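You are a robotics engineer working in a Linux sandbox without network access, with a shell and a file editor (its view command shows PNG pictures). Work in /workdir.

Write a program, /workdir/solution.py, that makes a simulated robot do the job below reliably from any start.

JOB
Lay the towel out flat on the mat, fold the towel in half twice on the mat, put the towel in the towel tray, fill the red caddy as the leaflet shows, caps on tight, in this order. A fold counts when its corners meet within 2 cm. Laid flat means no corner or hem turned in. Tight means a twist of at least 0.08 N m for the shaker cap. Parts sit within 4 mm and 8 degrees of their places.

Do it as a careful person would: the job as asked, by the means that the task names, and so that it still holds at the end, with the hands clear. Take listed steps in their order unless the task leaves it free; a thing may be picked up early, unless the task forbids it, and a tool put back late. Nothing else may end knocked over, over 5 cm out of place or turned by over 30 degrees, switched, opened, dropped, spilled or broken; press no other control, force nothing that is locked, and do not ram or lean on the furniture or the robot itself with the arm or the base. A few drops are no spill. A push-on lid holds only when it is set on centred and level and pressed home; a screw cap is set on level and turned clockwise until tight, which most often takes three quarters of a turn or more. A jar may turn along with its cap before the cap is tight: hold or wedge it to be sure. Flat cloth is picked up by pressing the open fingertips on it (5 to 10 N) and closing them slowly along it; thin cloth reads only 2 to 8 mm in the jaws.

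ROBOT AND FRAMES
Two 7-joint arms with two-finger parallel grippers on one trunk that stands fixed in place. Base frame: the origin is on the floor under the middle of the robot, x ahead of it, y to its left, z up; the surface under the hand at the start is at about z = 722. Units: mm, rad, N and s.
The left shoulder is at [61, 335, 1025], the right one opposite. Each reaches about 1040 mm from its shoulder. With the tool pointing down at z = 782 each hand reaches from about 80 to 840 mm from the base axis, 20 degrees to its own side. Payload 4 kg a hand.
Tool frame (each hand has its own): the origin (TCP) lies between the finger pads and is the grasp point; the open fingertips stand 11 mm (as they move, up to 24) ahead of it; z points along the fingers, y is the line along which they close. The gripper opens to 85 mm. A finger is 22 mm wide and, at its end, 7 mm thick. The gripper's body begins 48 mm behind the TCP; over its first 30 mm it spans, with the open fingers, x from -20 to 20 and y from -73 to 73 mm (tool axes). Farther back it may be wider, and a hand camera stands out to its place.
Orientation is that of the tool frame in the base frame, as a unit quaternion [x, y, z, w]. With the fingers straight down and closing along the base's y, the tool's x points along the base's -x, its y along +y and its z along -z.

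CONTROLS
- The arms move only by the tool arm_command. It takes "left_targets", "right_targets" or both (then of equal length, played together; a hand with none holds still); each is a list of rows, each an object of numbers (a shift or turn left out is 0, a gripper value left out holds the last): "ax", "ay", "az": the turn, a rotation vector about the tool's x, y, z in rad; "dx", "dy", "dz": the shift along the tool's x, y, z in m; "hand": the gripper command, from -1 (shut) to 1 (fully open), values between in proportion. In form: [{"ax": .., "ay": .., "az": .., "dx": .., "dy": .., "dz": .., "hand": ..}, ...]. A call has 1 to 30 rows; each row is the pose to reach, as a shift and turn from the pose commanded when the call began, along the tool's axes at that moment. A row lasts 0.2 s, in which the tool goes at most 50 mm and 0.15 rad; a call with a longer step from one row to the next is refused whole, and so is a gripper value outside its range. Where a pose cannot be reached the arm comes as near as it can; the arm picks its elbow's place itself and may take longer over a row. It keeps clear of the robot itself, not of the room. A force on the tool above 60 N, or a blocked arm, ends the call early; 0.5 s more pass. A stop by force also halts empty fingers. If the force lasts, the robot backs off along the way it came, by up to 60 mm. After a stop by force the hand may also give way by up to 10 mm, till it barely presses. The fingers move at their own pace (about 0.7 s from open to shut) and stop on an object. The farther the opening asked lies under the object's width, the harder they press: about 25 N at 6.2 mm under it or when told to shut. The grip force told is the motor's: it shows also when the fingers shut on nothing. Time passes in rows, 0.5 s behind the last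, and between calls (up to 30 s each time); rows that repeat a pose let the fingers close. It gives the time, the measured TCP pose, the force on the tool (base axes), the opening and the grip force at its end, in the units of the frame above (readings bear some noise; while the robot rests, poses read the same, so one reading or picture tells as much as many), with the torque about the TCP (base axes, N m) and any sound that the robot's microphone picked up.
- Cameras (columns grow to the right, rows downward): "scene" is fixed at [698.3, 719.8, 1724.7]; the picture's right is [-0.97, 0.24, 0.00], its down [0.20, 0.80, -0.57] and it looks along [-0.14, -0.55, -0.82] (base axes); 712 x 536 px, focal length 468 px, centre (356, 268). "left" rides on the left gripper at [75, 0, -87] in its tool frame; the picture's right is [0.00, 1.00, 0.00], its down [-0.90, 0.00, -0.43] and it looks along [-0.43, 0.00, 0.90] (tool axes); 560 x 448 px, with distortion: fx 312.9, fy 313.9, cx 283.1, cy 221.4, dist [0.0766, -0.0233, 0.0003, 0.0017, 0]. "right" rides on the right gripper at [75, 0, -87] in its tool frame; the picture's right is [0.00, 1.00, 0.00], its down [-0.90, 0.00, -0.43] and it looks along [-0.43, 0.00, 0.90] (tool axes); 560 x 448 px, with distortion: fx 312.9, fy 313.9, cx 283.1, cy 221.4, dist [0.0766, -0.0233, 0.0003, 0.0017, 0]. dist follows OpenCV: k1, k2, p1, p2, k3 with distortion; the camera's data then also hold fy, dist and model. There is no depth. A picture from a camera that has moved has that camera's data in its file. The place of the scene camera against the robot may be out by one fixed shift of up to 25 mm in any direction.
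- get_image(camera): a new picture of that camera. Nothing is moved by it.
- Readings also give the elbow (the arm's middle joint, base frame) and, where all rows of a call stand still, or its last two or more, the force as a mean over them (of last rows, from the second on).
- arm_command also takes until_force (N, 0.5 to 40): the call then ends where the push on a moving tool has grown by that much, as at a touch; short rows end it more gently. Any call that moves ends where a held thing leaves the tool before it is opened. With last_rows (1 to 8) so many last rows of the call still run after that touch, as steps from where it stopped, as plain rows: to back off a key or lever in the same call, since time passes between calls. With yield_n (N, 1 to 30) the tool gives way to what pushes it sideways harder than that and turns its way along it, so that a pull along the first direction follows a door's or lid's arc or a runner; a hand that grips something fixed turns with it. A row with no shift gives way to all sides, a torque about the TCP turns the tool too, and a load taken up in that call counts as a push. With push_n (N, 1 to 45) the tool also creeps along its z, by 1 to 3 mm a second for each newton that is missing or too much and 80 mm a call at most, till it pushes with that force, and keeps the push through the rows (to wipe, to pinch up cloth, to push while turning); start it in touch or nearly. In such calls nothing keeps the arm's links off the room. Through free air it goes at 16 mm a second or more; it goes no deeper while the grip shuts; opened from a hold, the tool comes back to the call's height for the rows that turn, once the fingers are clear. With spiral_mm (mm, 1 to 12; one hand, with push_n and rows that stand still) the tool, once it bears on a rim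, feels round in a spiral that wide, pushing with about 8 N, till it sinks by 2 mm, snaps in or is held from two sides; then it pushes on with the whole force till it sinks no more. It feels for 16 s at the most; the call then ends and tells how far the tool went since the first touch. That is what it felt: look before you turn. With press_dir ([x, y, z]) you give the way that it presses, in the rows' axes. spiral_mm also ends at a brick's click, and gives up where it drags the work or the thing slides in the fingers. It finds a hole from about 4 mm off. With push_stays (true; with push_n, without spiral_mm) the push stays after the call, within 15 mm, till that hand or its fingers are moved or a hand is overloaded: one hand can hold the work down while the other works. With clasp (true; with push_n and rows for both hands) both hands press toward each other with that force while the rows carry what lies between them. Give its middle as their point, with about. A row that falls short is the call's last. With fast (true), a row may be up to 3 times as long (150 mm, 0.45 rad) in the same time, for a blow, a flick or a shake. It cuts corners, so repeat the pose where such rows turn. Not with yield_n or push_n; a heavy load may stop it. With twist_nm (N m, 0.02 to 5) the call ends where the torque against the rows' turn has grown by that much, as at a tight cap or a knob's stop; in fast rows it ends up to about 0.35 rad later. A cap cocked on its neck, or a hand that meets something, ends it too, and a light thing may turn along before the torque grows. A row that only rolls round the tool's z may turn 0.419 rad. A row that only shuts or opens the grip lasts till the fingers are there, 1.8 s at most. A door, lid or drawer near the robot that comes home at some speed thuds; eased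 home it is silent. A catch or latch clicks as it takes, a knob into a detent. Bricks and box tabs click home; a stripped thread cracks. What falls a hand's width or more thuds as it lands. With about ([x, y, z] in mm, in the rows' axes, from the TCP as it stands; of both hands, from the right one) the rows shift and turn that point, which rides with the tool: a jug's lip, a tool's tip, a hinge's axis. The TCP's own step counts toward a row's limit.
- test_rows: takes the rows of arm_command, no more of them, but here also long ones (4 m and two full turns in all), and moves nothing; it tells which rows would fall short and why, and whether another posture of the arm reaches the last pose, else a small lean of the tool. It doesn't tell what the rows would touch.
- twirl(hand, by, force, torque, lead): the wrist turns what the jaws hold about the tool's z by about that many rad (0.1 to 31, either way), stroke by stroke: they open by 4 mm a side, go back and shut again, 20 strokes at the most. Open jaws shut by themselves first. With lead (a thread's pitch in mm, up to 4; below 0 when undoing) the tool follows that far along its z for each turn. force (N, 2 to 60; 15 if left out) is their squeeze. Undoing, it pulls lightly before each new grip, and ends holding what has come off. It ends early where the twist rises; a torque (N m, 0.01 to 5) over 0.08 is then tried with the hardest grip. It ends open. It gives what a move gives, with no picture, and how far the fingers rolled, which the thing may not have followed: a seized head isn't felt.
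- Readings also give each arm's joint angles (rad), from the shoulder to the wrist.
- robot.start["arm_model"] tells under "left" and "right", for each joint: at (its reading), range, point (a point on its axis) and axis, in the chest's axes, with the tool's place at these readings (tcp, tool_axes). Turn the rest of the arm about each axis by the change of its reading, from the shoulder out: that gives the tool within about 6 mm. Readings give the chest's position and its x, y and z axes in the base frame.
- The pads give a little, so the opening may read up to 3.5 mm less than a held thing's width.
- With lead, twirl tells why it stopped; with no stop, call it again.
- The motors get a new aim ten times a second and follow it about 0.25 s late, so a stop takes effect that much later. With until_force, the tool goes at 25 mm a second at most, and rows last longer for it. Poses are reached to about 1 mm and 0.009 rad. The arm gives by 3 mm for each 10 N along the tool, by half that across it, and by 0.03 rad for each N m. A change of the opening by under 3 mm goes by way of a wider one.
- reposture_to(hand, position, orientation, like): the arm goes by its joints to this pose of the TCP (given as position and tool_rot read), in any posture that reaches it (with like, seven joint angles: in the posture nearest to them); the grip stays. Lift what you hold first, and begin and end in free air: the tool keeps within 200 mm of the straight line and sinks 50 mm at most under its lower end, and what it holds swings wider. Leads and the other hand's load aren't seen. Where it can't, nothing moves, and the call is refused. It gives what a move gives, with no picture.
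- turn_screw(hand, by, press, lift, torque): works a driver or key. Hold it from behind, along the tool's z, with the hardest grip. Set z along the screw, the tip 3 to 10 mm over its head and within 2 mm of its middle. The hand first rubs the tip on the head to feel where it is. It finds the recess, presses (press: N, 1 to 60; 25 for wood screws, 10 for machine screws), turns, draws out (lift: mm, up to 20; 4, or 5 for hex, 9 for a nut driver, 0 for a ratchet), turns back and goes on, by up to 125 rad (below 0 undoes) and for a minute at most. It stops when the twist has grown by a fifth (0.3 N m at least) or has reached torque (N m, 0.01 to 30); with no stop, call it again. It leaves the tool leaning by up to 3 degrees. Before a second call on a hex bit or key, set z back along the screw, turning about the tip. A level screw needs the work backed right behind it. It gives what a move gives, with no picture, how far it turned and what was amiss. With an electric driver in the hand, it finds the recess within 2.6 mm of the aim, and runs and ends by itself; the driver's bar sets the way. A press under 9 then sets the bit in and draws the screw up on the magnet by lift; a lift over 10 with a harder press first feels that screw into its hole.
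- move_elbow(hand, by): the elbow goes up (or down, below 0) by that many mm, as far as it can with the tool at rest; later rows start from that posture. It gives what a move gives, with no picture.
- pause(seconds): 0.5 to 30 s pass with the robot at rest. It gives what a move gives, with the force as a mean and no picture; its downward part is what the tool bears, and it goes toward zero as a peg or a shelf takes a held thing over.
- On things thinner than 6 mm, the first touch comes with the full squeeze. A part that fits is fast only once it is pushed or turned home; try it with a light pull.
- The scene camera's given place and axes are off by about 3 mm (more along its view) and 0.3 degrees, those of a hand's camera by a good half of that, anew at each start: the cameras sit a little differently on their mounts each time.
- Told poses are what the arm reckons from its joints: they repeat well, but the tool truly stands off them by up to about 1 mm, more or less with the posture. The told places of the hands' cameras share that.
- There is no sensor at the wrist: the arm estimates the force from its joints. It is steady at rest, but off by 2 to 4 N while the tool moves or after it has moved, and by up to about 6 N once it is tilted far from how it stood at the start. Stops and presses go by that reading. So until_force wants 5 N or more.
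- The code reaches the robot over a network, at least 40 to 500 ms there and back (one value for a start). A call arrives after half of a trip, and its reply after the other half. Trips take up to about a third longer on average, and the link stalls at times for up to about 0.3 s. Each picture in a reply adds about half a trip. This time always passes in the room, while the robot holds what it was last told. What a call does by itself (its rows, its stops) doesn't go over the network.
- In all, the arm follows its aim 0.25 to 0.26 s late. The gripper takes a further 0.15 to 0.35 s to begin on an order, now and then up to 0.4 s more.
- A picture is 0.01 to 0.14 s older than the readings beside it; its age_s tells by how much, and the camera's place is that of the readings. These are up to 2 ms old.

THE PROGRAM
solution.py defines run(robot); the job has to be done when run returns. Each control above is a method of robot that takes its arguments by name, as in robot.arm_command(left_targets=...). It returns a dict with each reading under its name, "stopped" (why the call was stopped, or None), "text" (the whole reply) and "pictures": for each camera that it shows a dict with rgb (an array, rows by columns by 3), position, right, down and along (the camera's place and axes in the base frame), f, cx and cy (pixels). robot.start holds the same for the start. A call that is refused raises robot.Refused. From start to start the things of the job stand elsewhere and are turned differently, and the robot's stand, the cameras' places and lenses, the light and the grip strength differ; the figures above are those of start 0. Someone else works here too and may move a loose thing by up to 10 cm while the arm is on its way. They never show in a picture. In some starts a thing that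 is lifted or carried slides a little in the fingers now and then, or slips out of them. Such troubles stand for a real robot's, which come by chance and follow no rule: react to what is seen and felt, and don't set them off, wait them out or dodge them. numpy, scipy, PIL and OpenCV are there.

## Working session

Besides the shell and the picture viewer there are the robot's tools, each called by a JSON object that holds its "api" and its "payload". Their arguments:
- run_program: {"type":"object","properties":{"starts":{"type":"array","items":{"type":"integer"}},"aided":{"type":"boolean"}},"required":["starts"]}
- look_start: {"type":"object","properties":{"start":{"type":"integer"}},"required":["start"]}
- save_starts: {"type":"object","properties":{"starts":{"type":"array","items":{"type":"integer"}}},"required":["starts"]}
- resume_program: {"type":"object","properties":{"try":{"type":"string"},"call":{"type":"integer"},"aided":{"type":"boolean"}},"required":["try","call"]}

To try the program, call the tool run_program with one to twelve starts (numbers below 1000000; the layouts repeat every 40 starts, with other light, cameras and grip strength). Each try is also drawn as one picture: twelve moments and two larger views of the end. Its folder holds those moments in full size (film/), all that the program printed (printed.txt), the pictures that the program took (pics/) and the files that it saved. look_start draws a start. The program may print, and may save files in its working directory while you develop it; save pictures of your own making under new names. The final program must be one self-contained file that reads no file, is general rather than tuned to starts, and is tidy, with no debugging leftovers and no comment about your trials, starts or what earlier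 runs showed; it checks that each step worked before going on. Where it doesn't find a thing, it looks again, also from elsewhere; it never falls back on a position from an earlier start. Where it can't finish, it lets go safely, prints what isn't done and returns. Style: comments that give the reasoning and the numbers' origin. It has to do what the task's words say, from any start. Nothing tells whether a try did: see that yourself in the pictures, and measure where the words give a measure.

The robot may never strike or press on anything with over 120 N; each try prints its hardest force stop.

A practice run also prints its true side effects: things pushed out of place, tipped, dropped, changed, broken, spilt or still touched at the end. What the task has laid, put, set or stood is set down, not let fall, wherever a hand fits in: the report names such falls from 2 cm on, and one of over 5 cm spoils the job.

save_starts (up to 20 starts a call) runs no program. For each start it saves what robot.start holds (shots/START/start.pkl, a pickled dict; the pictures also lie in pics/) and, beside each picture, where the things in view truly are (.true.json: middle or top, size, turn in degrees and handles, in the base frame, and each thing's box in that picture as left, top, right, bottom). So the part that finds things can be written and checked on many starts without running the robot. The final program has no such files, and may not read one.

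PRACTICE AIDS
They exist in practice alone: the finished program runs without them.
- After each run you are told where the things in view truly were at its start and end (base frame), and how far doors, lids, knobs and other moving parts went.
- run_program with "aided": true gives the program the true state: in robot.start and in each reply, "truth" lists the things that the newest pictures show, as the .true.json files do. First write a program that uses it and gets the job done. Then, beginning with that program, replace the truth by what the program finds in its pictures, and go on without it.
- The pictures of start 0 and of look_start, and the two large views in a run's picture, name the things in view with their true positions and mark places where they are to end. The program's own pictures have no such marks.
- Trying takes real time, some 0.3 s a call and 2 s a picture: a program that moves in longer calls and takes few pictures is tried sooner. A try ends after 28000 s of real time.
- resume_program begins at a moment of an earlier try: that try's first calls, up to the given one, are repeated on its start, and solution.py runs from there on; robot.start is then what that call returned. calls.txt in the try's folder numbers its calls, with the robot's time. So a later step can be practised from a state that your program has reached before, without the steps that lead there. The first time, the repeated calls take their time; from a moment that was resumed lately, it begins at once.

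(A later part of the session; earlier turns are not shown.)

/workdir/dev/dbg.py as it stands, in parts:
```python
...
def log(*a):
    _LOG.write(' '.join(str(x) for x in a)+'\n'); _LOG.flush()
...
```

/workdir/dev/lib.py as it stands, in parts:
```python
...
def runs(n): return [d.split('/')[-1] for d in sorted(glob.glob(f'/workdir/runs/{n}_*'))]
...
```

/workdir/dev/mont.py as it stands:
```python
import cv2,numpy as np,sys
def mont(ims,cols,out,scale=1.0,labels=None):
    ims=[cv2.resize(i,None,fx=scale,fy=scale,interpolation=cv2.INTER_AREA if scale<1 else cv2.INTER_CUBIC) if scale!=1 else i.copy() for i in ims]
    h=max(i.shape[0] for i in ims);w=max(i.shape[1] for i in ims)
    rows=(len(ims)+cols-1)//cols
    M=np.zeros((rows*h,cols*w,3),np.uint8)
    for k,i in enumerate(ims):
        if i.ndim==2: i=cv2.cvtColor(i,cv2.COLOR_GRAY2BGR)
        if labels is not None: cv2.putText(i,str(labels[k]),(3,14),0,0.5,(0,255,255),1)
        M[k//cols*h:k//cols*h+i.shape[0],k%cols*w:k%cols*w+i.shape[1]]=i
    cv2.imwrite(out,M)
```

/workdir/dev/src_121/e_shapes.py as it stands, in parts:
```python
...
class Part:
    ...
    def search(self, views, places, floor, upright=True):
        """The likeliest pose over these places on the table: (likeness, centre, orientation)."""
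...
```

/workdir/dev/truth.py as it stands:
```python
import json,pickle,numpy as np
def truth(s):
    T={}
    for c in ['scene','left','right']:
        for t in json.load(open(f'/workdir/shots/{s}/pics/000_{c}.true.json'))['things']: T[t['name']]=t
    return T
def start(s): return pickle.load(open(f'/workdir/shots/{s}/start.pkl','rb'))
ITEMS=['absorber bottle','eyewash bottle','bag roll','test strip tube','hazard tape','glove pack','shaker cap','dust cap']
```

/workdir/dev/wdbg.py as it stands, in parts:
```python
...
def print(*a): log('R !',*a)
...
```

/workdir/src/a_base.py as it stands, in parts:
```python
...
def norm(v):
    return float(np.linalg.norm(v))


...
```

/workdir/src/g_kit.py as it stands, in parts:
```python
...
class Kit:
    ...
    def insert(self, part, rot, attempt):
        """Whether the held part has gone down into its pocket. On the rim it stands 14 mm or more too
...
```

```bash
cd /workdir; sed -n 420,600p src/d_towel.py; cat dev/w3.py; cat dev/mw.sh
```

```text
            if not self.holds(taker):
                taker, holder = holder, taker
            arms.move_both(level(max(0.6 * apart, 160.0)))
            arms.grip(holder, 60.0)
            arms.travel({holder: (at(self.hub + vec(-60.0, SIDE[holder] * 280.0), 1120.0), inward(holder, 1.2)),
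                         taker: (at(self.hub, HANG_Z), inward(taker, 1.2))})
            holder, guess = taker, HANG_Z - 418.0
            self.check_hold([holder])
        raise Setback("the hands didn't get to opposite corners")

    def corner_grasp(self, hand, tip, along, inside, yaw):
        """A pinch beside a corner, closing along the edge, with the camera toward about `yaw`. The inner
        finger stays put while the outer one gathers the corner, so the edge between the hands isn't strained."""
        xy = tip + (along + inside) * CORNER_INSET + along * (PINCH_OPENING / 2 - 4.0)
        yaw += wrap(angle_of(left_of(along)) - yaw, np.pi)
        # One behind the other, the near hand leans to pass under the far arm.
        return self.pinching(hand, xy, yaw, 0.4 if hand == "left" and yaw < -0.8 else 0.0)

    def change_to_edge(self, width):
        """Held by its diagonal, the towel hangs as two triangles. Their tips are drawn out on the
        mat, and the right hand changes to the one that shares a short edge with the left hand's corner."""
        arms = self.arms
        y, x = self.lane - 20.0, max(self.mat[0] - 200.0, 380.0)

        def held(x, left, right):
            return {h: (vec(x, y + SIDE[h] * width / 2, z), inward(h, 0.5)) for h, z in zip(HANDS, (left, right))}
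        self.sweep([held(x + 250.0, 1000.0, 1000.0)], 45.0)
        self.sweep([held(x + 215.0, 945.0, 945.0), held(x + 60.0, 850.0, 830.0), held(x, 840.0, 795.0)], 30.0)
        arms.grip("right", 50.0)
        self.rise(["right"], 130.0)
        # In a 295 x 395 mm towel that corner lies 177 mm along the diagonal and 236 mm off it.
        expected = vec(x + 160.0, y + width / 2 - 165.0)
        arms.travel({"right": arms.look_pose("right", at(expected, MAT_Z), 300.0, 0.5)}, {"right": FULL_OPEN})
        outline = Outline(arms.look("right"), expected)
        tips = [i for i in outline.tips() if norm(outline.points[i] - expected) < 110.0]
        if not tips:
            raise Setback("the towel's third corner isn't in view")
        index = max(tips, key=lambda i: outline.points[i] @ vec(0.85, 0.5))
        along = fit_line(outline.stretch(index, 10.0, 70.0))[1]
        self.pinch({"right": self.corner_grasp("right", outline.points[index], along, left_of(along), 0.7)}, {"right": along})
        arms.move("right", (arms.pos("right") + arms.pos("left")) / 2 + vec(40.0, -70.0, 60.0))

    # Laying it flat.

    def draw_flat(self, way, width, first=False):
        """Hangs the towel by the held edge and draws it over the mat along `way`: the held edge leads, and
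        the drag straightens the rest. At the first pass the left hand has its corner by the very tip,
        taken in the air, and only lets go."""
        arms = self.arms
        hang, across, yaw = (TOWEL[0], LEFT, 0.0) if way[0] else (TOWEL[1], -AHEAD, -np.pi / 2)
        # Behind each other, the near hand leans to pass under the far arm.
        aloft = {"left": vec(0.3, 0.0 if way[0] else -0.5), "right": vec(0.3 if way[0] else 0.0, 0.0)}
        pinched, drag = (["right"], 0.0) if first else (HANDS, 60.0)
        end = self.place + LEFT * 20.0 * first + way * (hang / 2 - CORNER_INSET)
        # Where the towel is hung: clear of the trunk, and within both arms' reach.
        hung = (np.clip(end[0] - way[0] * 400.0, 380.0, 620.0) - end[0]) * way[0] if way[0] else -hang / 2

        def held(along, z, width, leans=None):
            return {h: self.holding(h, at(end + way * along + across * SIDE[h] * width / 2, MAT_Z + z), yaw,
                                    leans[h] if leans else aloft[h] * (z > 100.0 or not way[0]),
                                    heading(yaw) if h in pinched and z < 100.0 else None) for h in HANDS}
        self.sweep([held(hung, 0.63 * hang, width - 12.0), held(hung, hang + 35.0, width - 4.0)], 45.0)
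        # A taut edge lets the towel hang without pleats.
        arms.move_both(held(hung, hang + 35.0, 262.0 if first else width + 35.0), step=4.0, until_force=6.0)
        width = norm(self.tip("left") - self.tip("right")) - 5.0
        leans = {h: yaw_and_lean(rot)[1] for h, (_, rot) in held(0.0, 3.0, width + 60.0).items()}
        start = -hang - (60.0 if way[0] else 40.0)
        self.sweep([held(start, hang + 5.0, width)], 30.0)
        # The hem first brushes the mat, which turns it back. Coming down steeply it would curl under.
        self.sweep([held(start + 8.0, hang - 12.0, width), held(start + 50.0, hang - 38.0, width),
                    held(start + 110.0, hang - 115.0, width),
                    held(-drag - 70.0, 55.0, width, leans), held(-drag, 26.0, width, leans)], 30.0)
        # Landing inward lays the tips that stick out of the pinches outward.
        self.sweep([held(-drag, 13.0, width - 10.0, leans), held(-drag, 3.0, width - 24.0, leans)], 8.0)
        if first:
            arms.grip("left", 50.0)
        self.unpinch({h: across * SIDE[h] for h in pinched}, 15.0)
        if drag:    # the pressed fingertips draw out what has turned under at the held edge
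            arms.play({h: arms.line(h, arms.pos(h) + at(way * drag, 0.0), step=20.0) for h in HANDS}, push_n=5.0)
        self.rise(HANDS, 110.0)

    def take_edge(self, outline, way):
        """Pinches both corners of the edge that faces `way`. Of a long edge, the left hand takes the near one."""
        right, left = sorted(outline.side(way, outline.points[outline.marks]), key=lambda p: p @ (LEFT - AHEAD))
        if norm(left - right) < TOWEL[1] - 40.0:    # any nearer, and the hands would meet
            raise Setback("the towel's edge is turned in too far")
        along = unit(left - right)
        inside = left_of(along) * -np.sign(left_of(along) @ way)
        yaw = 0.0 if way[0] else -np.pi / 2
        self.pinch({"right": self.corner_grasp("right", right, along, inside, yaw),
                    "left": self.corner_grasp("left", left, -along, inside, yaw)}, {"right": along, "left": -along})
        self.rise(HANDS, 120.0)

    def lay_flat(self):
        """From the hanging heap to a flat towel; returns its outline."""
        self.change_to_edge(self.find_diagonal())
        self.draw_flat(AHEAD, 194.0, first=True)    # the short edge less what the two grips have gathered
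        return self.smooth()

    def smooth(self):
        """Further passes till the towel is flat. What hangs free comes out clean, so each pass holds an edge
        that is clean already. A corner that hanging hasn't freed is caught in itself, and is taken in hand."""
        end, before, crosswise = 1.0, {1.0: 0.0, -1.0: 0.0}, False
        for passes_left in range(6, -1, -1):
            outline = self.survey(self.place, 480.0)
            (lengths, widths), flaws = outline.size(), {e: outline.flaw(AHEAD * e) for e in (1.0, -1.0)}
            if min(lengths) > TOWEL[0] - 9.0 and max(abs(w - TOWEL[1]) for w in widths) < 9.0 and max(flaws.values()) < 8.0:
                return outline
            narrow = min(widths) < TOWEL[1] - 30.0 or outline.area < 0.8 * np.prod(TOWEL)
            if not passes_left or (narrow and crosswise) or lengths[1] < TOWEL[0] - 30.0:
                raise Setback("the towel doesn't lie flat")
            # The twist in the left hand's first grip often leaves the whole left edge turned over.
            crosswise = narrow
            if not crosswise:
                caught = flaws[-end] > 8.0 and abs(flaws[-end] - before[-end]) < 4.0
                end, before = -end if caught else min(flaws, key=lambda e: flaws[e] + 6.0 * (e == end)), flaws
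            way = -LEFT if crosswise else AHEAD * end
            self.take_edge(outline, way)
            self.draw_flat(way, norm(self.tip("left") - self.tip("right")) - 2.0)

    # Folding.

    def raise_ridge(self, outline, across, inset, splay, jammed, **how):
        """The left hand pinches the middle of the side that faces `across`, the right hand that of the other,
        and the fold line rises as a ridge. Pinched off its middle, the cloth may arch over flat and hold the
        jaws apart (`jammed`: from which opening on, for each hand); it is then spread and pinched again."""
        for shift in (0.0, -3.0, 3.0):
            ends = {h: np.mean(outline.side(across * SIDE[h]), 0) + left_of(across) * shift for h in HANDS}
            out = {h: unit(ends[h] - ends[OTHER[h]]) for h in HANDS}
            self.pinch({h: self.pinching(h, ends[h] - out[h] * inset, angle_of(out[h]), splay) for h in HANDS}, **how)
            if all(self.arms.width(h) < limit for h, limit in zip(HANDS, jammed)):
                return
            self.unpinch({h: np.zeros(2) for h in HANDS}, 0.0, how["opening"] + 14.0)
            self.rise(HANDS, 90.0)
            outline = self.survey(outline.middle, 480.0 if across[1] else 380.0)
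        raise Setback("the fingers don't get a clean ridge")

    def fold_first(self, flat, x):
        """Lifted by the ridge, the two halves hang side by side, and their corners meet by themselves.
        The towel's middle ends at this x. Returns the outline."""
        middle, hang = vec(x, self.lane - 5.0), (TOWEL[0] - OPEN1) / 2 + 4.5
        self.raise_ridge(flat, LEFT, 18.0, 0.0, (6.0, 6.0), opening=OPEN1, push=PUSH1, wait=7)
        self.lay_down(middle + AHEAD * (hang - 100.0), AHEAD, hang)
        return self.survey(middle, 380.0)

    def fold_second(self, once):
        """The same crosswise, with one hand behind the other, splayed to keep clear of each other. The fold
        ends facing the tray. Returns the outline."""
        end = vec(once.middle[0], self.lane)
        # At the far end the layers are joined, so the inner one can't drop out of a jammed pinch.
        self.raise_ridge(once, -AHEAD, 22.0, -0.18, (8.5, 25.0), opening=OPEN2, push=PUSH2)
        self.lay_down(end, -LEFT, (TOWEL[1] - OPEN2) / 2 + 4.5)
        return self.survey(end + LEFT * 45.0, 330.0)

    # Into the tray.

    def stow(self, folded, tray):
        """Draws the towel by its fold, where all layers are joined, over the tray's rim like a sledge. It
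        stays nearly level all the way, so its layers hardly slide. Returns its outline in the tray."""
        way, band = -left_of(heading(tray[1])), 26.0
        # The tray is 75 mm longer than the folded towel, so its far part does where the near one crowds the trunk.
        centre = tray[0] + left_of(way) * np.clip(450.0 - tray[0][0], 0.0, 18.0)
        leans = (vec(0.2, -0.6), vec(-0.15, 0.0))
        self.scoop_edge(*folded.side(-LEFT), (np.pi, 0.0), leans, band, 14.0, 8.0, 8.0)
        station = self.edge_carrier(way, lambda z: leans)
        # The rim stands 105 mm before the middle and 24 mm high; the fingertips pass 26 mm above it.
        self.sweep([station(self.between_tips() + way * 25.0, 25.0, 0.3), station(centre - way * 190.0, 35.0),
                    station(centre - way * 135.0, 50.0), station(centre - way * 80.0, 50.0),
                    station(centre + way * 5.0, 42.0), station(centre + way * (80.0 - band), 12.0)], 20.0)
        self.release(way, 30.0)
        return self.survey(centre, 330.0, "right", TRAY_FLOOR + 4.0)
def _do_towel(self):
    while _time.time()-_T0<BUDGET:
        try: self.fold_and_stow(0.0); self.stowed=True; log('R STOWED @%d'%(_time.time()-_T0))
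        except Setback as s: print(s); self.free_hands()
Job.do_towel=_do_towel
FIRST_LIMIT, SECOND_LIMIT, TRAY_LIMIT = 14.0, 30.0, 40.0
def snap(A,w):
    A.picture('left'); C=own()[ORDER]; t=Cloth(A).tip('left'); D=(C-t).T
    log('R',w,str(R0(D[[0,2]] if w=='hang' else D[:2])).replace(', ',','),'top',round(TRUTH['towel']['top_z']-t[2]),[A.width(h) for h in HANDS])
_pi=Towel.pinch
def _pinch(self,poses,*a,**k):
    _pi(self,poses,*a,**k)
    if k.get('push')==PUSH2: snap(self.arms,'shut')
    elif k.get('push'): log('R w',[self.arms.width(h) for h in HANDS])
Towel.pinch=_pinch
_sw=Towel.sweep; _K=[99]
def _sweep(self,*a,**k):
    _K[0]+=1
    _sw(self,*a,**k)
    if _K[0] in (2,5): snap(self.arms,{2:'hang',5:'down'}[_K[0]])
Towel.sweep=_sweep
_ld=Towel.lay_down
def _ldw(self,end,way,*a):
    _K[0]=0 if way[1] else 99
    try: return _ld(self,end,way,*a)
    finally: _K[0]=99
Towel.lay_down=_ldw
if NOKIT: Kit.fill=lambda self: None
cd /workdir; a=$1; shift; { cat src/*.py dev/dbg.py; echo "AIDED=$a"; cat dev/wdbg.py "$@"; } > solution.py; python3 -m py_compile solution.py && echo built
```

```bash
cd /workdir; ls runs | tail -14; for k in 201 231; do echo == $k; grep -n -B6 -A3 "stopped short" runs/130_start$k/log.txt | cut -c1-260 | head -50; done
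```

```text
128_start14
129_start14
130_start201
130_start203
130_start204
130_start213
130_start217
130_start220
130_start226
130_start230
130_start231
130_start234
130_start238
130_start239
== 201
462-  pic 71 left T [[463,16,724],[470,-215,724],[467,-214,723],[481,10,723]] 0.41 754.0
463-R shut [[-14,-17,-3,-21],[-120,-119,105,111]] top 28 [4.8, 4.4]
464-< raise_ridge None
465-> lay_down [558.7, -89.5] [-0.0, -1.0] 120.5
466-  [797|1558] n3 l [478,-95,780]>[477,-94,773] w4.4 F[2,-1,0] r [641,-93,780]>[638,-95,771] w4.4 F[-2,-1,-2]  
467-  [798|1563] n5 l [477,-94,903]>[477,-94,867] w4.4 F[2,-1,0] r [638,-95,903]>[639,-94,875] w4.4 F[-3,0,-2]  ['left hand out of reach, : row 4 (row 4: the arm would meet the other arm; short by 11.0 mm and 0.0 rad)']
468:R ! the arms stopped short with the towel
469-> put_down
470-  [805|1586] n38 l [650,-18,906]>[602,-40,895] w4.4 F[1,-1,0] r [650,-201,906]>[648,-174,900] w0.0 F[0,0,-1]  ['stopped in row 30 (right hand): the held thing left the tool; the commanded pose is now the measured one']
471-  [808|1593] n11 l [650,-18,906]>[650,-17,906] w4.4 F[2,-1,1]  
== 231
160-  pic 32 left T [[457,72,723],[463,-163,723],[460,-165,724],[457,67,725]] 0.41 755.0
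161-R shut [[-23,-20,-26,-26],[-118,-116,119,114]] top 29 [4.3, 3.6]
162-< raise_ridge None
163-> lay_down [557.8, -38.5] [-0.0, -1.0] 120.5
164-  [292|571] n3 l [477,-47,780]>[476,-45,775] w4.3 F[3,0,2] r [640,-42,779]>[638,-44,770] w3.6 F[-2,1,0]  
165-  [293|577] n5 l [476,-45,903]>[477,-46,834] w4.3 F[4,0,0] r [638,-44,903]>[638,-44,849] w3.6 F[-2,0,0]  ['left hand out of reach, : row 3 (row 3: the arm would meet the other arm; short by 19.0 mm and 0.0 rad)']
166:R ! the arms stopped short with the towel
167-> put_down
168-R ! a move was refused: row 1 steps farther than a row can; nothing moved
169-> put_down
```

```bash
cd /workdir; for k in 204 226; do echo == $k; grep -n -B5 -A1 "stopped short" runs/130_start$k/log.txt | cut -c1-330 | head -24; done; grep -c "meet the other" runs/130_start*/log.txt; grep -h "^> lay_down.*-1.0\]" runs/130_start*/log.txt; sed -n 166,175p runs/130_start231/log.txt | cut -c1-250; ls shots | head -50 | tr '\n' ' '
```

```text
== 204
383-  [622|1289] n2 l [387,-304,805]>[388,-305,806] w60.5 F[1,0,0]  
384-  [624|1291] n10 l [388,-307,761]>[388,-306,760] w60.5 F[0,0,0] {'until_force': 14.0} 
385-  [626|1292] n2 l [388,-307,751]>[388,-307,750] w60.5 F[1,-1,0]  
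386-  [635|1318] n10 l [388,-307,750]>[390,-309,752] w6.5 F[2,0,7] {'push_n': 7.0} 
387-  [638|1329] n15 l [460,-243,1206]>[432,-282,890] w4.8 F[1,-1,-7]  ['stopped in row 12 (left hand): the arm was blocked; the commanded pose is now the measured one']
388:R ! the arms stopped short with the towel
389-> put_down
== 226
302-  [475|1023] n2 l [389,-298,805]>[389,-299,806] w60.5 F[-1,-1,-2]  
303-  [478|1025] n10 l [389,-298,760]>[388,-298,760] w60.5 F[1,0,0] {'until_force': 14.0} 
304-  [479|1027] n2 l [389,-298,750]>[389,-298,750] w60.5 F[1,0,0]  
305-  [484|1050] n10 l [389,-298,750]>[390,-299,753] w8.7 F[0,-2,7] {'push_n': 7.0} 
306-  [487|1065] n15 l [457,-241,1206]>[428,-288,937] w8.5 F[1,-1,-6]  ['stopped in row 12 (left hand): the arm was blocked; the commanded pose is now the measured one']
307:R ! the arms stopped short with the towel
308-> put_down
runs/130_start201/log.txt:1
runs/130_start203/log.txt:0
runs/130_start204/log.txt:0
runs/130_start213/log.txt:0
runs/130_start217/log.txt:0
runs/130_start220/log.txt:0
runs/130_start226/log.txt:0
runs/130_start230/log.txt:0
runs/130_start231/log.txt:1
runs/130_start234/log.txt:0
runs/130_start238/log.txt:0
runs/130_start239/log.txt:0
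> lay_down [558.7, -89.5] [-0.0, -1.0] 120.5
> lay_down [519.8, -37.0] [-0.0, -1.0] 120.5
> lay_down [517.5, -37.0] [-0.0, -1.0] 120.5
> lay_down [517.5, -83.5] [-0.0, -1.0] 120.5
> lay_down [518.5, -34.0] [-0.0, -1.0] 120.5
> lay_down [517.0, -34.0] [-0.0, -1.0] 120.5
> lay_down [516.0, -37.0] [-0.0, -1.0] 120.5
> lay_down [517.2, -37.0] [-0.0, -1.0] 120.5
> lay_down [557.8, -38.5] [-0.0, -1.0] 120.5
> lay_down [520.4, -86.5] [-0.0, -1.0] 120.5
> lay_down [518.3, -35.5] [-0.0, -1.0] 120.5
> lay_down [519.3, -35.5] [-0.0, -1.0] 120.5
> lay_down [517.3, -86.5] [-0.0, -1.0] 120.5
R ! the arms stopped short with the towel
> put_down
R ! a move was refused: row 1 steps farther than a row can; nothing moved
> put_down
  [302|626] n8 l [653,33,906]>[649,31,903] w4.1 F[2,-25,3] r [653,-150,906]>[653,-147,911] w3.6 F[0,27,-3]  
  [303|633] n4 l [543,33,793]>[542,32,794] w4.1 F[2,-30,2] r [543,-150,793]>[544,-149,796] w3.6 F[0,32,0]  
  [305|640] n1 l [542,32,794]>[547,56,790] w60.0 F[1,0,0] r [544,-149,796]>[548,-173,792] w60.0 F[0,1,1]  
  [306|643] n3 l [547,56,920]>[547,56,919] w60.0 F[2,-1,2] r [548,-173,922]>[548,-173,922] w60.5 F[0,1,-1]  
< put_down ['left', 'right']
> shed left
0 1 10 11 12 13 14 15 16 17 18 19 2 20 21 22 23 24 25 26 27 28 29 3 30 31 32 33 34 35 36 37 38 39 4 5 6 7 8 9 
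```

```bash
cd /workdir; cat dev/lib.py; cat dev/dbg.py | head -90; cat dev/wdbg.py
```

```text
import sys,glob,json,os,re;sys.path.insert(0,'/workdir/dev')
exec(''.join(open(f).read() for f in sorted(glob.glob('/workdir/src/[a-y]_*.py'))))
from truth import truth,start,ITEMS
from mont import mont
def pics(run): return [f for f in sorted(glob.glob(f'/workdir/runs/{run}/pics/*.png')) if not os.path.basename(f).startswith('000')]
def load(f):
    p=json.load(open(f[:-4]+'.json')); p['rgb']=cv2.imread(f)[...,::-1]; return View(p)
def bgr(v): return np.ascontiguousarray(v.rgb[...,::-1].astype(np.uint8))
def dot(im,p,c=(0,0,255),r=4): cv2.circle(im,(int(round(p[0])),int(round(p[1]))),r,c,1)
def R0(v): return np.round(np.asarray(v,float)).astype(int).tolist()
def R1(v): return np.round(np.asarray(v,float),1).tolist()
def logpics(run):
    """[(file, truth corners or None, previous log line)]"""
    L=open(f'/workdir/runs/{run}/log.txt').read().split('\n'); fs=pics(run); out=[]
    for i,l in enumerate(L):
        if l.startswith('  pic'):
            m=re.search(r'T (\[\[.*\]\])',l); out.append([None,np.array(eval(m.group(1)),float) if m else None,L[i-1]])
    for o,f in zip(out,fs[-len(out):]): o[0]=f
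    return out
def dataset(n='019'):
    out={}
    for d in sorted(glob.glob(f'/workdir/runs/{n}_*')):
        run=d.split('/')[-1]; M=json.load(open(d+'/meta.json')); fs=pics(run)[-len(M['meta']):]
        out[int(run.split('start')[1])]=([dict(m,file=f) for m,f in zip(M['meta'],fs)],M['truth'])
    return out
def before(run,key,n=1):
    """files of the n pictures taken last before each log line matching key"""
    L=open(f'/workdir/runs/{run}/log.txt').read().split('\n'); fs=pics(run); tot=sum(l.startswith('  pic') for l in L); fs=fs[-tot:]; k=-1; out=[]
    for l in L:
        if l.startswith('  pic'): k+=1
        if re.search(key,l): out+=fs[max(k-n+1,0):k+1]
    return out
def runs(n): return [d.split('/')[-1] for d in sorted(glob.glob(f'/workdir/runs/{n}_*'))]
PAL=np.array([(0,0,0),(255,255,255),(0,0,255),(0,128,255),(0,255,255),(0,200,0),(180,180,0),(255,60,0),(200,0,150)],np.uint8)


import time as _time
_play=Arms.play
_T0=_time.time()
_LOG=open('log.txt','w')
TRUTH={}
def log(*a):
    _LOG.write(' '.join(str(x) for x in a)+'\n'); _LOG.flush()
def R0(v): return np.round(np.asarray(v,float)).astype(int).tolist()
def R1(v): return np.round(np.asarray(v,float),1).tolist()
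_N=[0]
def _dplay(self,paths,grips=None,**o):
    ok=_play(self,paths,grips,**o)
    s=' '.join('%s %s>%s w%.1f F%s'%(h[0],R0(p[-1][0]),R0(self.last[h+'_position']),self.width(h),R0(self.last[h+'_contact_force'])) for h,p in paths.items())
    ex=[l for l in self.last['text'].split('\n') if ':' not in l[:30] or 'sound' in l or 'heard' in l or 'stopped' in l]
    ex=[l.replace('approached as far as the arm can','')[:200] for l in ex if 'joints allow' not in l]
    log('  [%.0f|%.0f] n%d'%(self.last['time'],_time.time()-_T0,max(len(p) for p in paths.values())),s.replace(', ',','),o or '',ex or '')
    return ok
Arms.play=_dplay
def _dpic(self,camera):
    r=self.robot.get_image(camera=camera)
    for t in r.get('truth') or []: TRUTH[t['name']]=t
    t=truth_of(r,'towel'); _N[0]+=1
    log('  pic',_N[0],camera,*(['T',str(R0(t['own_corners'])).replace(', ',','),t['lies_open'],t['top_z']] if t and _TOWEL[0] else []))
    return r['pictures'][camera]
_TOWEL=[True]
Arms.picture=_dpic
_rep=Arms.reposture
def _drep(self,hand,pos,rot):
    q=self.last[hand+'_joint angles']; ok=_rep(self,hand,pos,rot); log('  reposture',hand,R0(pos),q,'>',self.last[hand+'_joint angles'],ok); return ok
Arms.reposture=_drep
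def truth_of(rep,name):
    for t in rep.get('truth') or []:
        if t['name']==name: return t
def _short(r):
    if isinstance(r,np.ndarray): return R1(r) if r.size<13 else 'array%s'%(r.shape,)
    if isinstance(r,float): return round(r,2)
    if isinstance(r,(list,tuple)): return [_short(x) for x in r][:8]
    if isinstance(r,dict): return {k:_short(v) for k,v in r.items()}
    if isinstance(r,(bool,int,str,np.bool_,type(None))): return r
    return getattr(r,'name',type(r).__name__)
def trace(cls,*names):
    for n in names:
        def mk(f,n):
            def g(self,*a,**k):
                log('>',n,*[_short(x) for x in a if not callable(x)])
                r=f(self,*a,**k); log('<',n,_short(r)); return r
            return g
        setattr(cls,n,mk(getattr(cls,n),n))
import json,traceback,re
_TOWEL[0]=True
def print(*a): log('R !',*a)
trace(Kit,'sight','calibrate','look_at_caddy','lower','set_aside','scan','recover','screw','clear')
trace(Towel,'lift_heap','find_diagonal','change_to_edge','draw_flat','take_edge','scoop','raise_ridge','shed','put_down','lay_down','stow')
def true_local(name):
    c=TRUTH['spill kit caddy']; t=TRUTH.get(name)
    if t is None: return None
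    u=heading(np.radians(c['yaw'])); d=vec(*t['centre'][:2])-c['centre'][:2]; P={p.name:p for p in PARTS}[name]
    pl=PLACES[BOTTLE_OF.get(P,P)]
    return R0([d@u-pl[0],d@left_of(u)-pl[1],t['foot_top_z'][0]-c['centre'][2]+16-(70 if P in BOTTLE_OF else 5),t['tilt']])
_scan=Kit.scan
def _scanw(self):
    _scan(self)
    bad={p.name[:5]:(round(norm(c[:2]-TRUTH[p.name]['centre'][:2])) if p.name in TRUTH else -1,round(r[2,2]),TRUTH.get(p.name,{}).get('tilt')) for p,(c,r) in self.loose.items()}
    bad={k:v for k,v in bad.items() if not 0<=v[0]<8 or v[1]!=1 or v[2]>9}
    if bad or len(self.loose)!=8-len(self.filled): log('K scan',len(self.loose),'of',8-len(self.filled),bad or '')
if AIDED: Kit.scan=_scanw
_W=[]
def _wrap_way(n):
    f=getattr(Kit,n)
    def g(self,part,rot,attempt):
        r=f(self,part,rot,attempt); log('K way',part.name[:4],r,round(self.above(self.seat(part)[0]))); return r
    setattr(Kit,n,g)
for _n in ('insert','set_on'): _wrap_way(_n)
_lk=Part.likeness; _L=[0]
def _lkw(self,*a):
    r=_lk(self,*a); _L[0]=round(100*float(r.max())); return r
Part.likeness=_lkw
_seated=Kit.seated
def _seatedw(self,part):
    r=_seated(self,part); log('K in',part.name[:4],AIDED and true_local(part.name),_L[0],'' if r else 'NO'); return r
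Kit.seated=_seatedw
_ft=Kit.feel_top
def _ftw(self,cap,*a):
    r=_ft(self,cap,*a); rel=''
    if AIDED: self.arms.picture('left'); rel=(TRUTH[cap.name]['yaw']-TRUTH[BOTTLE_OF[cap].name]['yaw'])%360
    log('K top',cap.name[:4],round(r,1),rel,self.arms.heard[:30]); return r
Kit.feel_top=_ftw
def own(): return np.array(TRUTH['towel']['own_corners'])
ORDER=[0,1,2,3]; FLAT=[None]; DUMP=[]
def stack():
    C=own(); d=max(norm(a-b) for a in C for b in C)
    if d>200:
        right=sorted(np.argsort(C[:,1])[:2],key=lambda i:-C[i,2]); left=[min((j for j in range(4) if j not in right),key=lambda j:abs(norm(FLAT[0][j]-FLAT[0][i])-295)) for i in right]
        far=[FLAT[0][i][0]>FLAT[0][:,0].mean() for i in right]
        if far[0]: right=right[::-1]; left=left[::-1]
        ORDER[:]=[right[0],right[1],left[1],left[0]]
        return ['pairs',R0((C[left[1]]-C[left[0]])[:2]),R0((C[right[1]]-C[right[0]])[:2])]
    C=C[ORDER]; return ['S%d'%round(d),R0(C[1:,:2]-C[0,:2]),'dz',R0(np.ptp(C[:,2]))]
_sv=Towel.survey
def _survey(self,centre,distance,*a,**k):
    o=_sv(self,centre,distance,*a,**k)
    if distance==480.0:
        log('F flat',R0(np.ravel(o.size())),R0([o.flaw(AHEAD),o.flaw(-AHEAD)]),round(o.area/120000,3),*([TRUTH['towel']['lies_open'],round(TRUTH['towel']['top_z']-722),'err',R0([np.linalg.norm(o.quad-c[:2],axis=1).min() for c in own()])] if AIDED else []))
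        if AIDED: FLAT[0]=own()
    elif distance<400 and AIDED and FLAT[0] is not None: _S[:]=stack()
    if AIDED: DUMP.append(dict(n=_N[0],distance=distance,points=o.points.tolist(),own=own().tolist(),order=[int(i) for i in ORDER],top=TRUTH['towel']['top_z'])); json.dump(DUMP,open('outl.json','w'))
    return o
_S=[]
Towel.survey=_survey
_mm=Outline.mismatch
def _mis(self,way,depth,width):
    r=_mm(self,way,depth,width); log('R m%d'%round(r),*_S); return r
Outline.mismatch=_mis
_lf=Towel.lay_flat
def _lfw(self):
    o=_lf(self); log('R FLAT @%d'%(_time.time()-_T0)); return o
Towel.lay_flat=_lfw
_run=run
def run(robot):
    for t in robot.start.get('truth') or []: TRUTH[t['name']]=t
    try: _run(robot)
    except Exception: log('R EXC',traceback.format_exc()[-400:].replace('\n','|'))
```

```bash
cd /workdir; sed -n 370,392p runs/130_start204/log.txt | cut -c1-250; ls runs/130_start204 runs/130_start204/film; head -5 runs/130_start204/calls.txt; grep -h "blocked" runs/1[0-3]*/log.txt | cut -c1-200 | head -20
```

```text
  [611|1279] n26 r [402,-339,958]>[401,-340,957] w84.7 F[1,0,1] l [430,343,1080]>[430,343,1080] w85.2 F[2,0,0]  
  pic 73 right T [[370,-265,730],[367,-273,725],[370,-259,725],[371,-262,727]] 0.26 744.0
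  [613|1281] n2 r [405,-341,1028]>[405,-340,1029] w84.7 F[1,0,0] l [430,343,1080]>[430,342,1080] w85.2 F[1,-2,-2]  
  pic 74 right T [[370,-265,730],[367,-273,725],[370,-259,725],[371,-262,727]] 0.26 744.0
< stow Outline
  [614|1283] n4 r [402,-339,1166]>[402,-339,1166] w84.7 F[1,1,1] l [430,343,1080]>[430,343,1079] w85.2 F[1,0,-1]  
  pic 75 right T [[370,-265,730],[367,-273,725],[370,-259,725],[371,-262,727]] 0.26 744.0
R m16 S14 [[3, 14], [4, 11], [3, 8]] dz 5
R STOWED @1284
  [619|1287] n14 l [443,-251,1059]>[442,-251,1060] w85.2 F[1,0,-1] r [430,-417,1080]>[429,-417,1080] w84.7 F[1,2,1]  
  pic 76 left T [[370,-265,730],[367,-273,725],[370,-259,725],[371,-262,727]] 0.26 744.0
> lift_heap Outline array(2354, 3) 724.0
  [621|1288] n5 l [385,-301,880]>[385,-302,881] w60.5 F[0,0,-2]  
  [622|1289] n2 l [387,-304,805]>[388,-305,806] w60.5 F[1,0,0]  
  [624|1291] n10 l [388,-307,761]>[388,-306,760] w60.5 F[0,0,0] {'until_force': 14.0} 
  [626|1292] n2 l [388,-307,751]>[388,-307,750] w60.5 F[1,-1,0]  
  [635|1318] n10 l [388,-307,750]>[390,-309,752] w6.5 F[2,0,7] {'push_n': 7.0} 
  [638|1329] n15 l [460,-243,1206]>[432,-282,890] w4.8 F[1,-1,-7]  ['stopped in row 12 (left hand): the arm was blocked; the commanded pose is now the measured one']
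R ! the arms stopped short with the towel
> put_down
  [639|1332] n1 r [430,-417,1080]>[429,-418,1081] w84.7 F[1,0,0]  
  [645|1350] n23 l [574,-46,906]>[573,-44,900] w4.8 F[0,0,-1]  
  [647|1360] n4 l [464,-46,793]>[464,-47,793] w4.8 F[2,-1,-2]  
runs/130_start204:
calls.txt
film
film.png
log.txt
outl.json
pics
printed.txt
solution.py

runs/130_start204/film:
00_0s.png
01_25s.png
02_50s.png
03_94s.png
04_121s.png
05_154s.png
06_197s.png
07_249s.png
08_312s.png
09_441s.png
10_547s.png
11_663s.png
1 5.5 s arm_command
2 5.6 s get_image
3 5.9 s get_image
4 8.9 s arm_command
5 9.1 s get_image
  [638|1329] n15 l [460,-243,1206]>[432,-282,890] w4.8 F[1,-1,-7]  ['stopped in row 12 (left hand): the arm was blocked; the commanded pose is now the measured one']
  [487|1065] n15 l [457,-241,1206]>[428,-288,937] w8.5 F[1,-1,-6]  ['stopped in row 12 (left hand): the arm was blocked; the commanded pose is now the measured one']
```

```bash
cd /workdir; cat > /tmp/j.py <<'E'
import sys;sys.path.insert(0,'/workdir/dev')
from lib import *
for r in runs('130'):
    L=open(f'runs/{r}/log.txt').read().split('\n'); T=None; k=0
    for i,l in enumerate(L):
        m=re.search(r'T (\[\[.*\]\]) ([\d.]+) ([\d.]+)',l)
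        if m and l.startswith('  pic'): T=np.array(eval(m.group(1)),float); top=float(m.group(3))
        if l.startswith('> raise_ridge'): k=0
        if l.startswith('F flat'): F=l
        if l.startswith('R w'):
            k+=1
            p=re.findall(r'([lr]) (\[.*?\])>(\[.*?\])',L[i-1]); p0=re.findall(r'([lr]) (\[.*?\])>(\[.*?\])',L[i-2])
            o=np.argsort(T[:,1]); out=[]
            for (h,a,b),(_,_,b0) in zip(p,p0):
                c=T[o[2:]] if h=='l' else T[o[:2]]; mid=c.mean(0); b=np.array(eval(b)); b0=np.array(eval(b0))
                out.append('%s dx0 %+.0f dx %+.0f in %.0f len %.0f'%(h,b0[0]-mid[0],b[0]-mid[0],abs(b[1]-mid[1]),norm(c[0]-c[1])))
            print(r[9:],k,l[3:],'|'.join(out),'top',round(top-722),'x',round(T[:,0].mean()))
E
python3 /tmp/j.py
```

```text
201 1  [7.6, 8.7] l dx0 -4 dx -2 in 14 len 393|r dx0 -5 dx -1 in 21 len 396 top 19 x 586
201 2  [2.8, 2.3] l dx0 -0 dx +2 in 10 len 364|r dx0 +0 dx +6 in 23 len 339 top 22 x 584
201 1  [2.3, 8.5] l dx0 -6 dx -4 in 16 len 391|r dx0 -6 dx -4 in 22 len 391 top 15 x 586
201 2  [3.7, 2.3] l dx0 -4 dx -4 in 17 len 369|r dx0 -4 dx +2 in 18 len 380 top 16 x 584
203 1  [2.8, 2.8] l dx0 +0 dx +2 in 22 len 395|r dx0 +2 dx +2 in 16 len 389 top 10 x 540
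204 1  [3.6, 2.4] l dx0 -2 dx +0 in 18 len 395|r dx0 +0 dx +2 in 19 len 393 top 7 x 506
217 1  [2.3, 6.1] l dx0 -6 dx -3 in 22 len 388|r dx0 +0 dx +2 in 17 len 392 top 12 x 514
217 2  [4.1, 7.5] l dx0 -3 dx -1 in 20 len 370|r dx0 +3 dx +7 in 16 len 374 top 16 x 507
217 3  [8.7, 2.9] l dx0 -9 dx -6 in 18 len 364|r dx0 -2 dx -2 in 16 len 365 top 18 x 508
217 1  [2.9, 2.9] l dx0 +2 dx +4 in 20 len 393|r dx0 -2 dx +0 in 14 len 395 top 10 x 512
220 1  [8.8, 2.4] l dx0 -4 dx -2 in 20 len 395|r dx0 +2 dx +6 in 18 len 391 top 10 x 528
220 2  [2.4, 8.8] l dx0 -0 dx +2 in 22 len 365|r dx0 +10 dx +12 in 14 len 385 top 17 x 528
220 3  [2.4, 2.4] l dx0 -8 dx -5 in 22 len 342|r dx0 -2 dx +2 in 16 len 359 top 19 x 529
226 1  [2.3, 2.3] l dx0 -4 dx -0 in 18 len 397|r dx0 -2 dx +1 in 20 len 382 top 13 x 515
226 1  [2.3, 2.3] l dx0 -4 dx +0 in 18 len 397|r dx0 -2 dx +1 in 22 len 394 top 8 x 523
230 1  [2.3, 2.3] l dx0 -2 dx +0 in 22 len 396|r dx0 -2 dx +2 in 17 len 398 top 7 x 537
230 1  [2.3, 7.6] l dx0 -4 dx -0 in 22 len 390|r dx0 -3 dx +0 in 20 len 391 top 9 x 554
230 2  [2.3, 8.5] l dx0 -1 dx +0 in 22 len 367|r dx0 +0 dx +4 in 18 len 376 top 17 x 551
230 3  [2.3, 2.3] l dx0 -6 dx -3 in 24 len 364|r dx0 -4 dx -2 in 16 len 390 top 14 x 545
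231 1  [7.7, 2.4] l dx0 +0 dx +2 in 19 len 395|r dx0 +2 dx +4 in 18 len 397 top 9 x 590
231 2  [2.9, 2.9] l dx0 +1 dx +2 in 20 len 372|r dx0 +2 dx +6 in 18 len 384 top 15 x 596
234 1  [8.0, 7.2] l dx0 +0 dx +2 in 18 len 397|r dx0 -2 dx +0 in 17 len 393 top 11 x 512
234 2  [8.5, 2.5] l dx0 +4 dx +4 in 16 len 373|r dx0 +2 dx +8 in 16 len 371 top 17 x 518
234 3  [2.8, 3.5] l dx0 -4 dx -2 in 20 len 349|r dx0 -4 dx +0 in 11 len 371 top 18 x 518
234 1  [8.0, 7.5] l dx0 -8 dx -6 in 18 len 383|r dx0 +0 dx +4 in 16 len 394 top 20 x 521
234 2  [2.5, 2.5] l dx0 -4 dx -2 in 15 len 368|r dx0 +4 dx +5 in 14 len 384 top 20 x 520
238 1  [2.9, 2.3] l dx0 +0 dx +4 in 21 len 391|r dx0 -2 dx +1 in 19 len 388 top 11 x 516
238 1  [6.7, 2.9] l dx0 +3 dx +6 in 22 len 388|r dx0 -0 dx +2 in 20 len 397 top 12 x 497
238 2  [2.3, 6.4] l dx0 +6 dx +8 in 22 len 355|r dx0 +2 dx +4 in 18 len 373 top 18 x 498
238 3  [2.3, 2.3] l dx0 -1 dx +1 in 20 len 355|r dx0 -2 dx +2 in 18 len 370 top 17 x 503
239 1  [2.4, 2.7] l dx0 -2 dx +2 in 19 len 393|r dx0 -2 dx +2 in 20 len 391 top 11 x 521
```

```bash
cd /workdir; grep -h -E "^R (shut|hang|down|m[0-9]+ S)" runs/130_start*/log.txt | cut -c3-120; cat dev/e56.py; cat dev/mk.sh; cat dev/tdbg.py dev/snap.py dev/lz.sh
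```

```text
shut [[-14,-17,-3,-21],[-120,-119,105,111]] top 28 [4.8, 4.4]
shut [[-18,-19,-28,-29],[-113,-116,120,115]] top 26 [5.3, 5.6]
hang [[-20,-20,-25,-24],[-113,-120,-121,-111]] top 26 [4.8, 5.6]
down [[-24,-23,-19,-23],[111,123,125,116]] top 19 [5.3, 5.6]
m18 S16 [[1, 12], [5, 15], [1, 5]] dz 3
m25 S21 [[3, 14], [14, 15], [10, 3]] dz 4
shut [[-21,-21,-22,-23],[-116,-120,115,118]] top 27 [4.3, 4.8]
hang [[-20,-22,-18,-22],[-115,-119,-116,-117]] top 27 [4.3, 4.8]
down [[-24,-23,-20,-22],[111,122,119,120]] top 19 [4.3, 4.8]
m7 S11 [[1, 11], [4, 7], [1, 9]] dz 4
m16 S14 [[3, 14], [4, 11], [3, 8]] dz 5
shut [[-17,-16,-23,-23],[-113,-116,117,119]] top 22 [4.1, 6.4]
hang [[-17,-9,-19,-21],[-114,-132,-119,-117]] top 23 [4.1, 6.1]
down [[-18,-12,-18,-21],[112,131,121,116]] top 17 [4.1, 4.3]
m24 S21 [[7, 19], [2, 7], [-1, 2]] dz 9
m44 S26 [[9, 21], [1, 4], [-3, 0]] dz 9
shut [[-14,-15,-28,-24],[-121,-119,113,115]] top 29 [5.3, 5.3]
hang [[-15,-17,-22,-17],[-121,-121,-122,-116]] top 26 [5.3, 5.3]
down [[-19,-18,-20,-20],[113,122,122,118]] top 21 [5.3, 3.7]
m8 S10 [[2, 8], [0, 9], [0, 5]] dz 5
m9 S11 [[0, 9], [-2, 10], [-1, 3]] dz 6
shut [[-18,-19,-27,-27],[-120,-117,122,118]] top 28 [4.4, 5.5]
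hang [[-22,-21,-15,-14],[-118,-120,-130,-116]] top 27 [4.4, 5.5]
down [[-23,-21,-16,-16],[115,121,131,116]] top 21 [3.9, 5.3]
m25 S17 [[2, 5], [7, 15], [7, 1]] dz 5
m10 S14 [[0, 3], [3, 6], [0, -7]] dz 8
shut [[-21,-23,-24,-25],[-116,-116,121,121]] top 28 [5.3, 6.4]
hang [[-17,-20,-19,-21],[-109,-121,-119,-116]] top 27 [5.3, 6.0]
down [[-19,-22,-24,-25],[110,123,116,117]] top 19 [3.9, 5.3]
m16 S13 [[-2, 13], [-5, 6], [-5, 6]] dz 5
m27 S17 [[3, 14], [1, 12], [-5, 0]] dz 5
shut [[-20,-18,-21,-21],[-120,-119,119,119]] top 26 [4.4, 7.1]
hang [[-21,-20,-19,-19],[-118,-122,-121,-118]] top 26 [4.4, 6.4]
down [[-22,-22,-17,-23],[115,121,124,116]] top 18 [4.8, 5.3]
m16 S12 [[0, 6], [5, 10], [0, 2]] dz 4
m15 S13 [[3, 8], [11, 6], [5, 0]] dz 4
shut [[-23,-20,-26,-26],[-118,-116,119,114]] top 29 [4.3, 3.6]
shut [[-23,-24,-31,-16],[-112,-116,118,107]] top 26 [4.8, 8.0]
hang [[-22,-21,-25,-3],[-111,-121,-119,-104]] top 27 [4.8, 7.5]
down [[-26,-24,-22,-8],[104,121,122,105]] top 19 [4.8, 7.2]
m16 S34 [[2, 17], [4, 18], [18, 1]] dz 26
m14 S35 [[2, 15], [6, 16], [20, 0]] dz 26
shut [[-14,-9,-23,-24],[-116,-128,117,118]] top 29 [3.5, 4.3]
hang [[-13,6,-16,-21],[-114,-143,-121,-116]] top 28 [3.5, 4.3]
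down [[-19,2,-17,-23],[114,142,122,115]] top 19 [4.1, 4.1]
m49 S36 [[20, 29], [1, 8], [-4, 2]] dz 5
shut [[-25,-25,-19,-22],[-114,-115,118,118]] top 30 [4.9, 4.3]
hang [[-24,-23,-16,-22],[-116,-121,-120,-117]] top 27 [4.9, 4.3]
down [[-23,-23,-18,-22],[113,120,112,118]] top 20 [4.3, 4.3]
m7 S9 [[1, 7], [5, -1], [2, 4]] dz 5
m12 S11 [[2, 5], [6, 3], [-2, -5]] dz 5
shut [[-18,-20,-20,-20],[-120,-117,122,116]] top 27 [5.1, 4.1]
hang [[-14,-18,-5,-15],[-117,-119,-132,-114]] top 28 [4.9, 4.1]
down [[-20,-19,-1,-14],[111,119,138,121]] top 19 [4.9, 4.1]
m35 S33 [[1, 8], [19, 27], [7, 10]] dz 7
def body(robot):
    global OPEN2,PUSH2,SNAPS
    OPEN2,PUSH2=V[variant()]
    A,T=resumed(robot); FLAT[0]=own(); o=Outline(A.look('left')); log('R variant',OPEN2,PUSH2); SNAPS=()
    o=T.fold_first(o,max(T.mat[0]-90,520)); o.mismatch(AHEAD,199.0,296.0); SNAPS=(2,5)
    o=T.fold_second(o); o.mismatch(-LEFT,148.0,200.0)
cd /workdir; cat src/[a-y]_*.py dev/dbg.py "$@" > solution.py; python3 -m py_compile solution.py && echo built
import traceback,json
trace(Towel,'lift_heap','find_diagonal','change_to_edge','draw_flat','take_edge','scoop','raise_ridge','shed','put_down','lay_down')
trace(Kit,'set_aside','calibrate')
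def own(): return np.array(TRUTH['towel']['own_corners'])
def state():
    C=own(); d=sorted(norm(C[i]-C[j]) for i in range(4) for j in range(i)); e=sorted(norm((C[i]-C[j])[:2]) for i in range(4) for j in range(i))
    return 'd3',R0(d),'d2',R0([e[1],e[-1]]),TRUTH['towel']['lies_open'],round(TRUTH['towel']['top_z']-722)
ORDER=[0,1,2,3]
def stack():
    C=own(); d=max(norm(a-b) for a in C for b in C)
    if d>200:
        right=sorted(np.argsort(C[:,1])[:2],key=lambda i:-C[i,2]); left=[min((j for j in range(4) if j not in right),key=lambda j:abs(norm(FLAT[0][j]-FLAT[0][i])-295)) for i in right]
        far=[FLAT[0][i][0]>FLAT[0][:,0].mean() for i in right]
        if far[0]: right=right[::-1]; left=left[::-1]
        ORDER[:]=[right[0],right[1],left[1],left[0]]
        return ['pairs',R0((C[left[1]]-C[left[0]])[:2]),R0((C[right[1]]-C[right[0]])[:2])]
    C=C[ORDER]; return [round(d),str(R0(C[:,:2]-C[:,:2].mean(0))).replace(', ',','),'dz',R0(np.ptp(C[:,2])),'top',round(TRUTH['towel']['top_z']-722)]
FLAT=[None]
_sv=Towel.survey
def _survey(self,centre,distance,*a,**k):
    o=_sv(self,centre,distance,*a,**k)
    if distance==480.0: FLAT[0]=own()
    if distance==480.0: log('R flat',R0(np.ravel(o.size())),R0([o.flaw(AHEAD),o.flaw(-AHEAD)]),round(o.area/120000,3),*state()[4:],'err',R0([np.linalg.norm(o.quad-c[:2],axis=1).min() for c in own()]))
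    else: log('R seen',int(distance),R0(np.ravel(o.size())),*(stack() if distance<400 and FLAT[0] is not None else state()))
    DUMP.append(dict(n=_N[0],distance=distance,points=o.points.tolist(),own=own().tolist(),order=[int(i) for i in ORDER],top=TRUTH['towel']['top_z'])); json.dump(DUMP,open('outl.json','w'))
    return o
DUMP=[]
Towel.survey=_survey
_mm=Outline.mismatch
def _mis(self,way,depth,width):
    r=_mm(self,way,depth,width); log('R mis',round(r),R0([depth,width])); return r
Outline.mismatch=_mis
_pl=Towel.scoop
def _plw(self,hand,*a,**k):
    _pl(self,hand,*a,**k); log('R w',hand,self.arms.width(hand))
Towel.scoop=_plw
def setup(robot):
    A=Arms(robot); views=[]
    for x in (420,720):
        A.travel({'left':A.look_pose('left',vec(x,330,MAT_Z),540,0.0),'right':A.look_pose('right',vec(x,-170,MAT_Z),540,0.0)})
        views+=[A.look(h) for h in HANDS]
    mat=find_mat(views); T=Towel(A,mat); K=Kit(A,mat)
    K.caddy=find_caddy(views)
    near=mat+vec(-90,-395); A.travel({'right':A.look_pose('right',at(near,TRAY_TOP),520,0.0,135.0)}); tray=find_tray(A.look('right'),near+(30,-20))
    log('R tray',tray and (R0(tray[0]-near),round(tray[1],2)))
    A.travel({'right':T.park('right')})
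    if K.caddy is None: K.scan()
    if K.caddy is not None: K.calibrate()
    return A,T,K,Outline(views[2],z=735.0).middle,(near,0.0)
def run(robot):
    try: body(robot)
    except Exception: log('R EXC',traceback.format_exc()[-300:].replace('\n','|'))
def resumed(robot):
    s=dict(robot.start); s.update(robot.pause(seconds=0.5)); s['pictures']={}
    for h in HANDS+('scene',):
        r=robot.get_image(camera=h); s['pictures'][h]=r['pictures'][h]
        for t in r.get('truth') or []: TRUTH[t['name']]=t
    robot.start=s; A=Arms(robot); return A,Towel(A,vec(*TRUTH['mat']['top'][:2]))
def variant():
    k=int(open('/workdir/dev/counter.txt').read()); open('/workdir/dev/counter.txt','w').write(str(k+1)); return k
def snap(A,w):
    A.picture('right'); A.picture('left'); C=own()[ORDER]; t=Cloth(A).tip('left'); two=abs(Cloth(A).tip('left')[1]-Cloth(A).tip('right')[1])<100
    if two: D=(C-t).T
    else:
        F=FLAT[0]; far=F[:,0]>F[:,0].mean(); lf=F[:,1]>F[:,1].mean(); idx=[int(np.argmax((far==a)&(lf==b))) for b in (True,False) for a in (True,False)]
        D=(own()[idx]-np.array([t,t,Cloth(A).tip('right'),Cloth(A).tip('right')])).T
    log('R',w,str(R0(D if w=='hang' else D[:2])).replace(', ',','),'top',round(TRUTH['towel']['top_z']-t[2]),[A.width(h) for h in HANDS])
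_pi=Towel.pinch
def _pinch(self,poses,*a,**k):
    _pi(self,poses,*a,**k)
    if k.get('push'): snap(self.arms,'shut')
Towel.pinch=_pinch
_sw=Towel.sweep; _K=[99]
def _sweep(self,*a,**k):
    _K[0]+=1
    _sw(self,*a,**k)
    if _K[0] in SNAPS: snap(self.arms,{2:'hang',5:'down'}[_K[0]])
Towel.sweep=_sweep
_ld=Towel.lay_down
def _ldw(self,*a):
    _K[0]=0
    try: return _ld(self,*a)
    finally: _K[0]=99
Towel.lay_down=_ldw
SNAPS=(2,5)
cd /workdir; date +%H:%M; d=$(ls runs | tail -1); echo $d; grep -E '^R|until_force.: 5' runs/$d/log.txt | sed 's/^R //' | cut -c1-200
python3 - "$d" <<'P'
import sys;sys.path.insert(0,'dev')
from lib import *
ims=[cv2.resize(cv2.imread(f)[120:360,133:433],(330,264),interpolation=cv2.INTER_CUBIC) for f in before(sys.argv[1],'^R (shut|hang|down)',2)]
ims+=[cv2.resize(cv2.imread(f)[0:300,90:465],(330,264)) for f in before(sys.argv[1],'^R (seen)',1)]
mont(ims,6,'dev/a.png',0.8)
P
```

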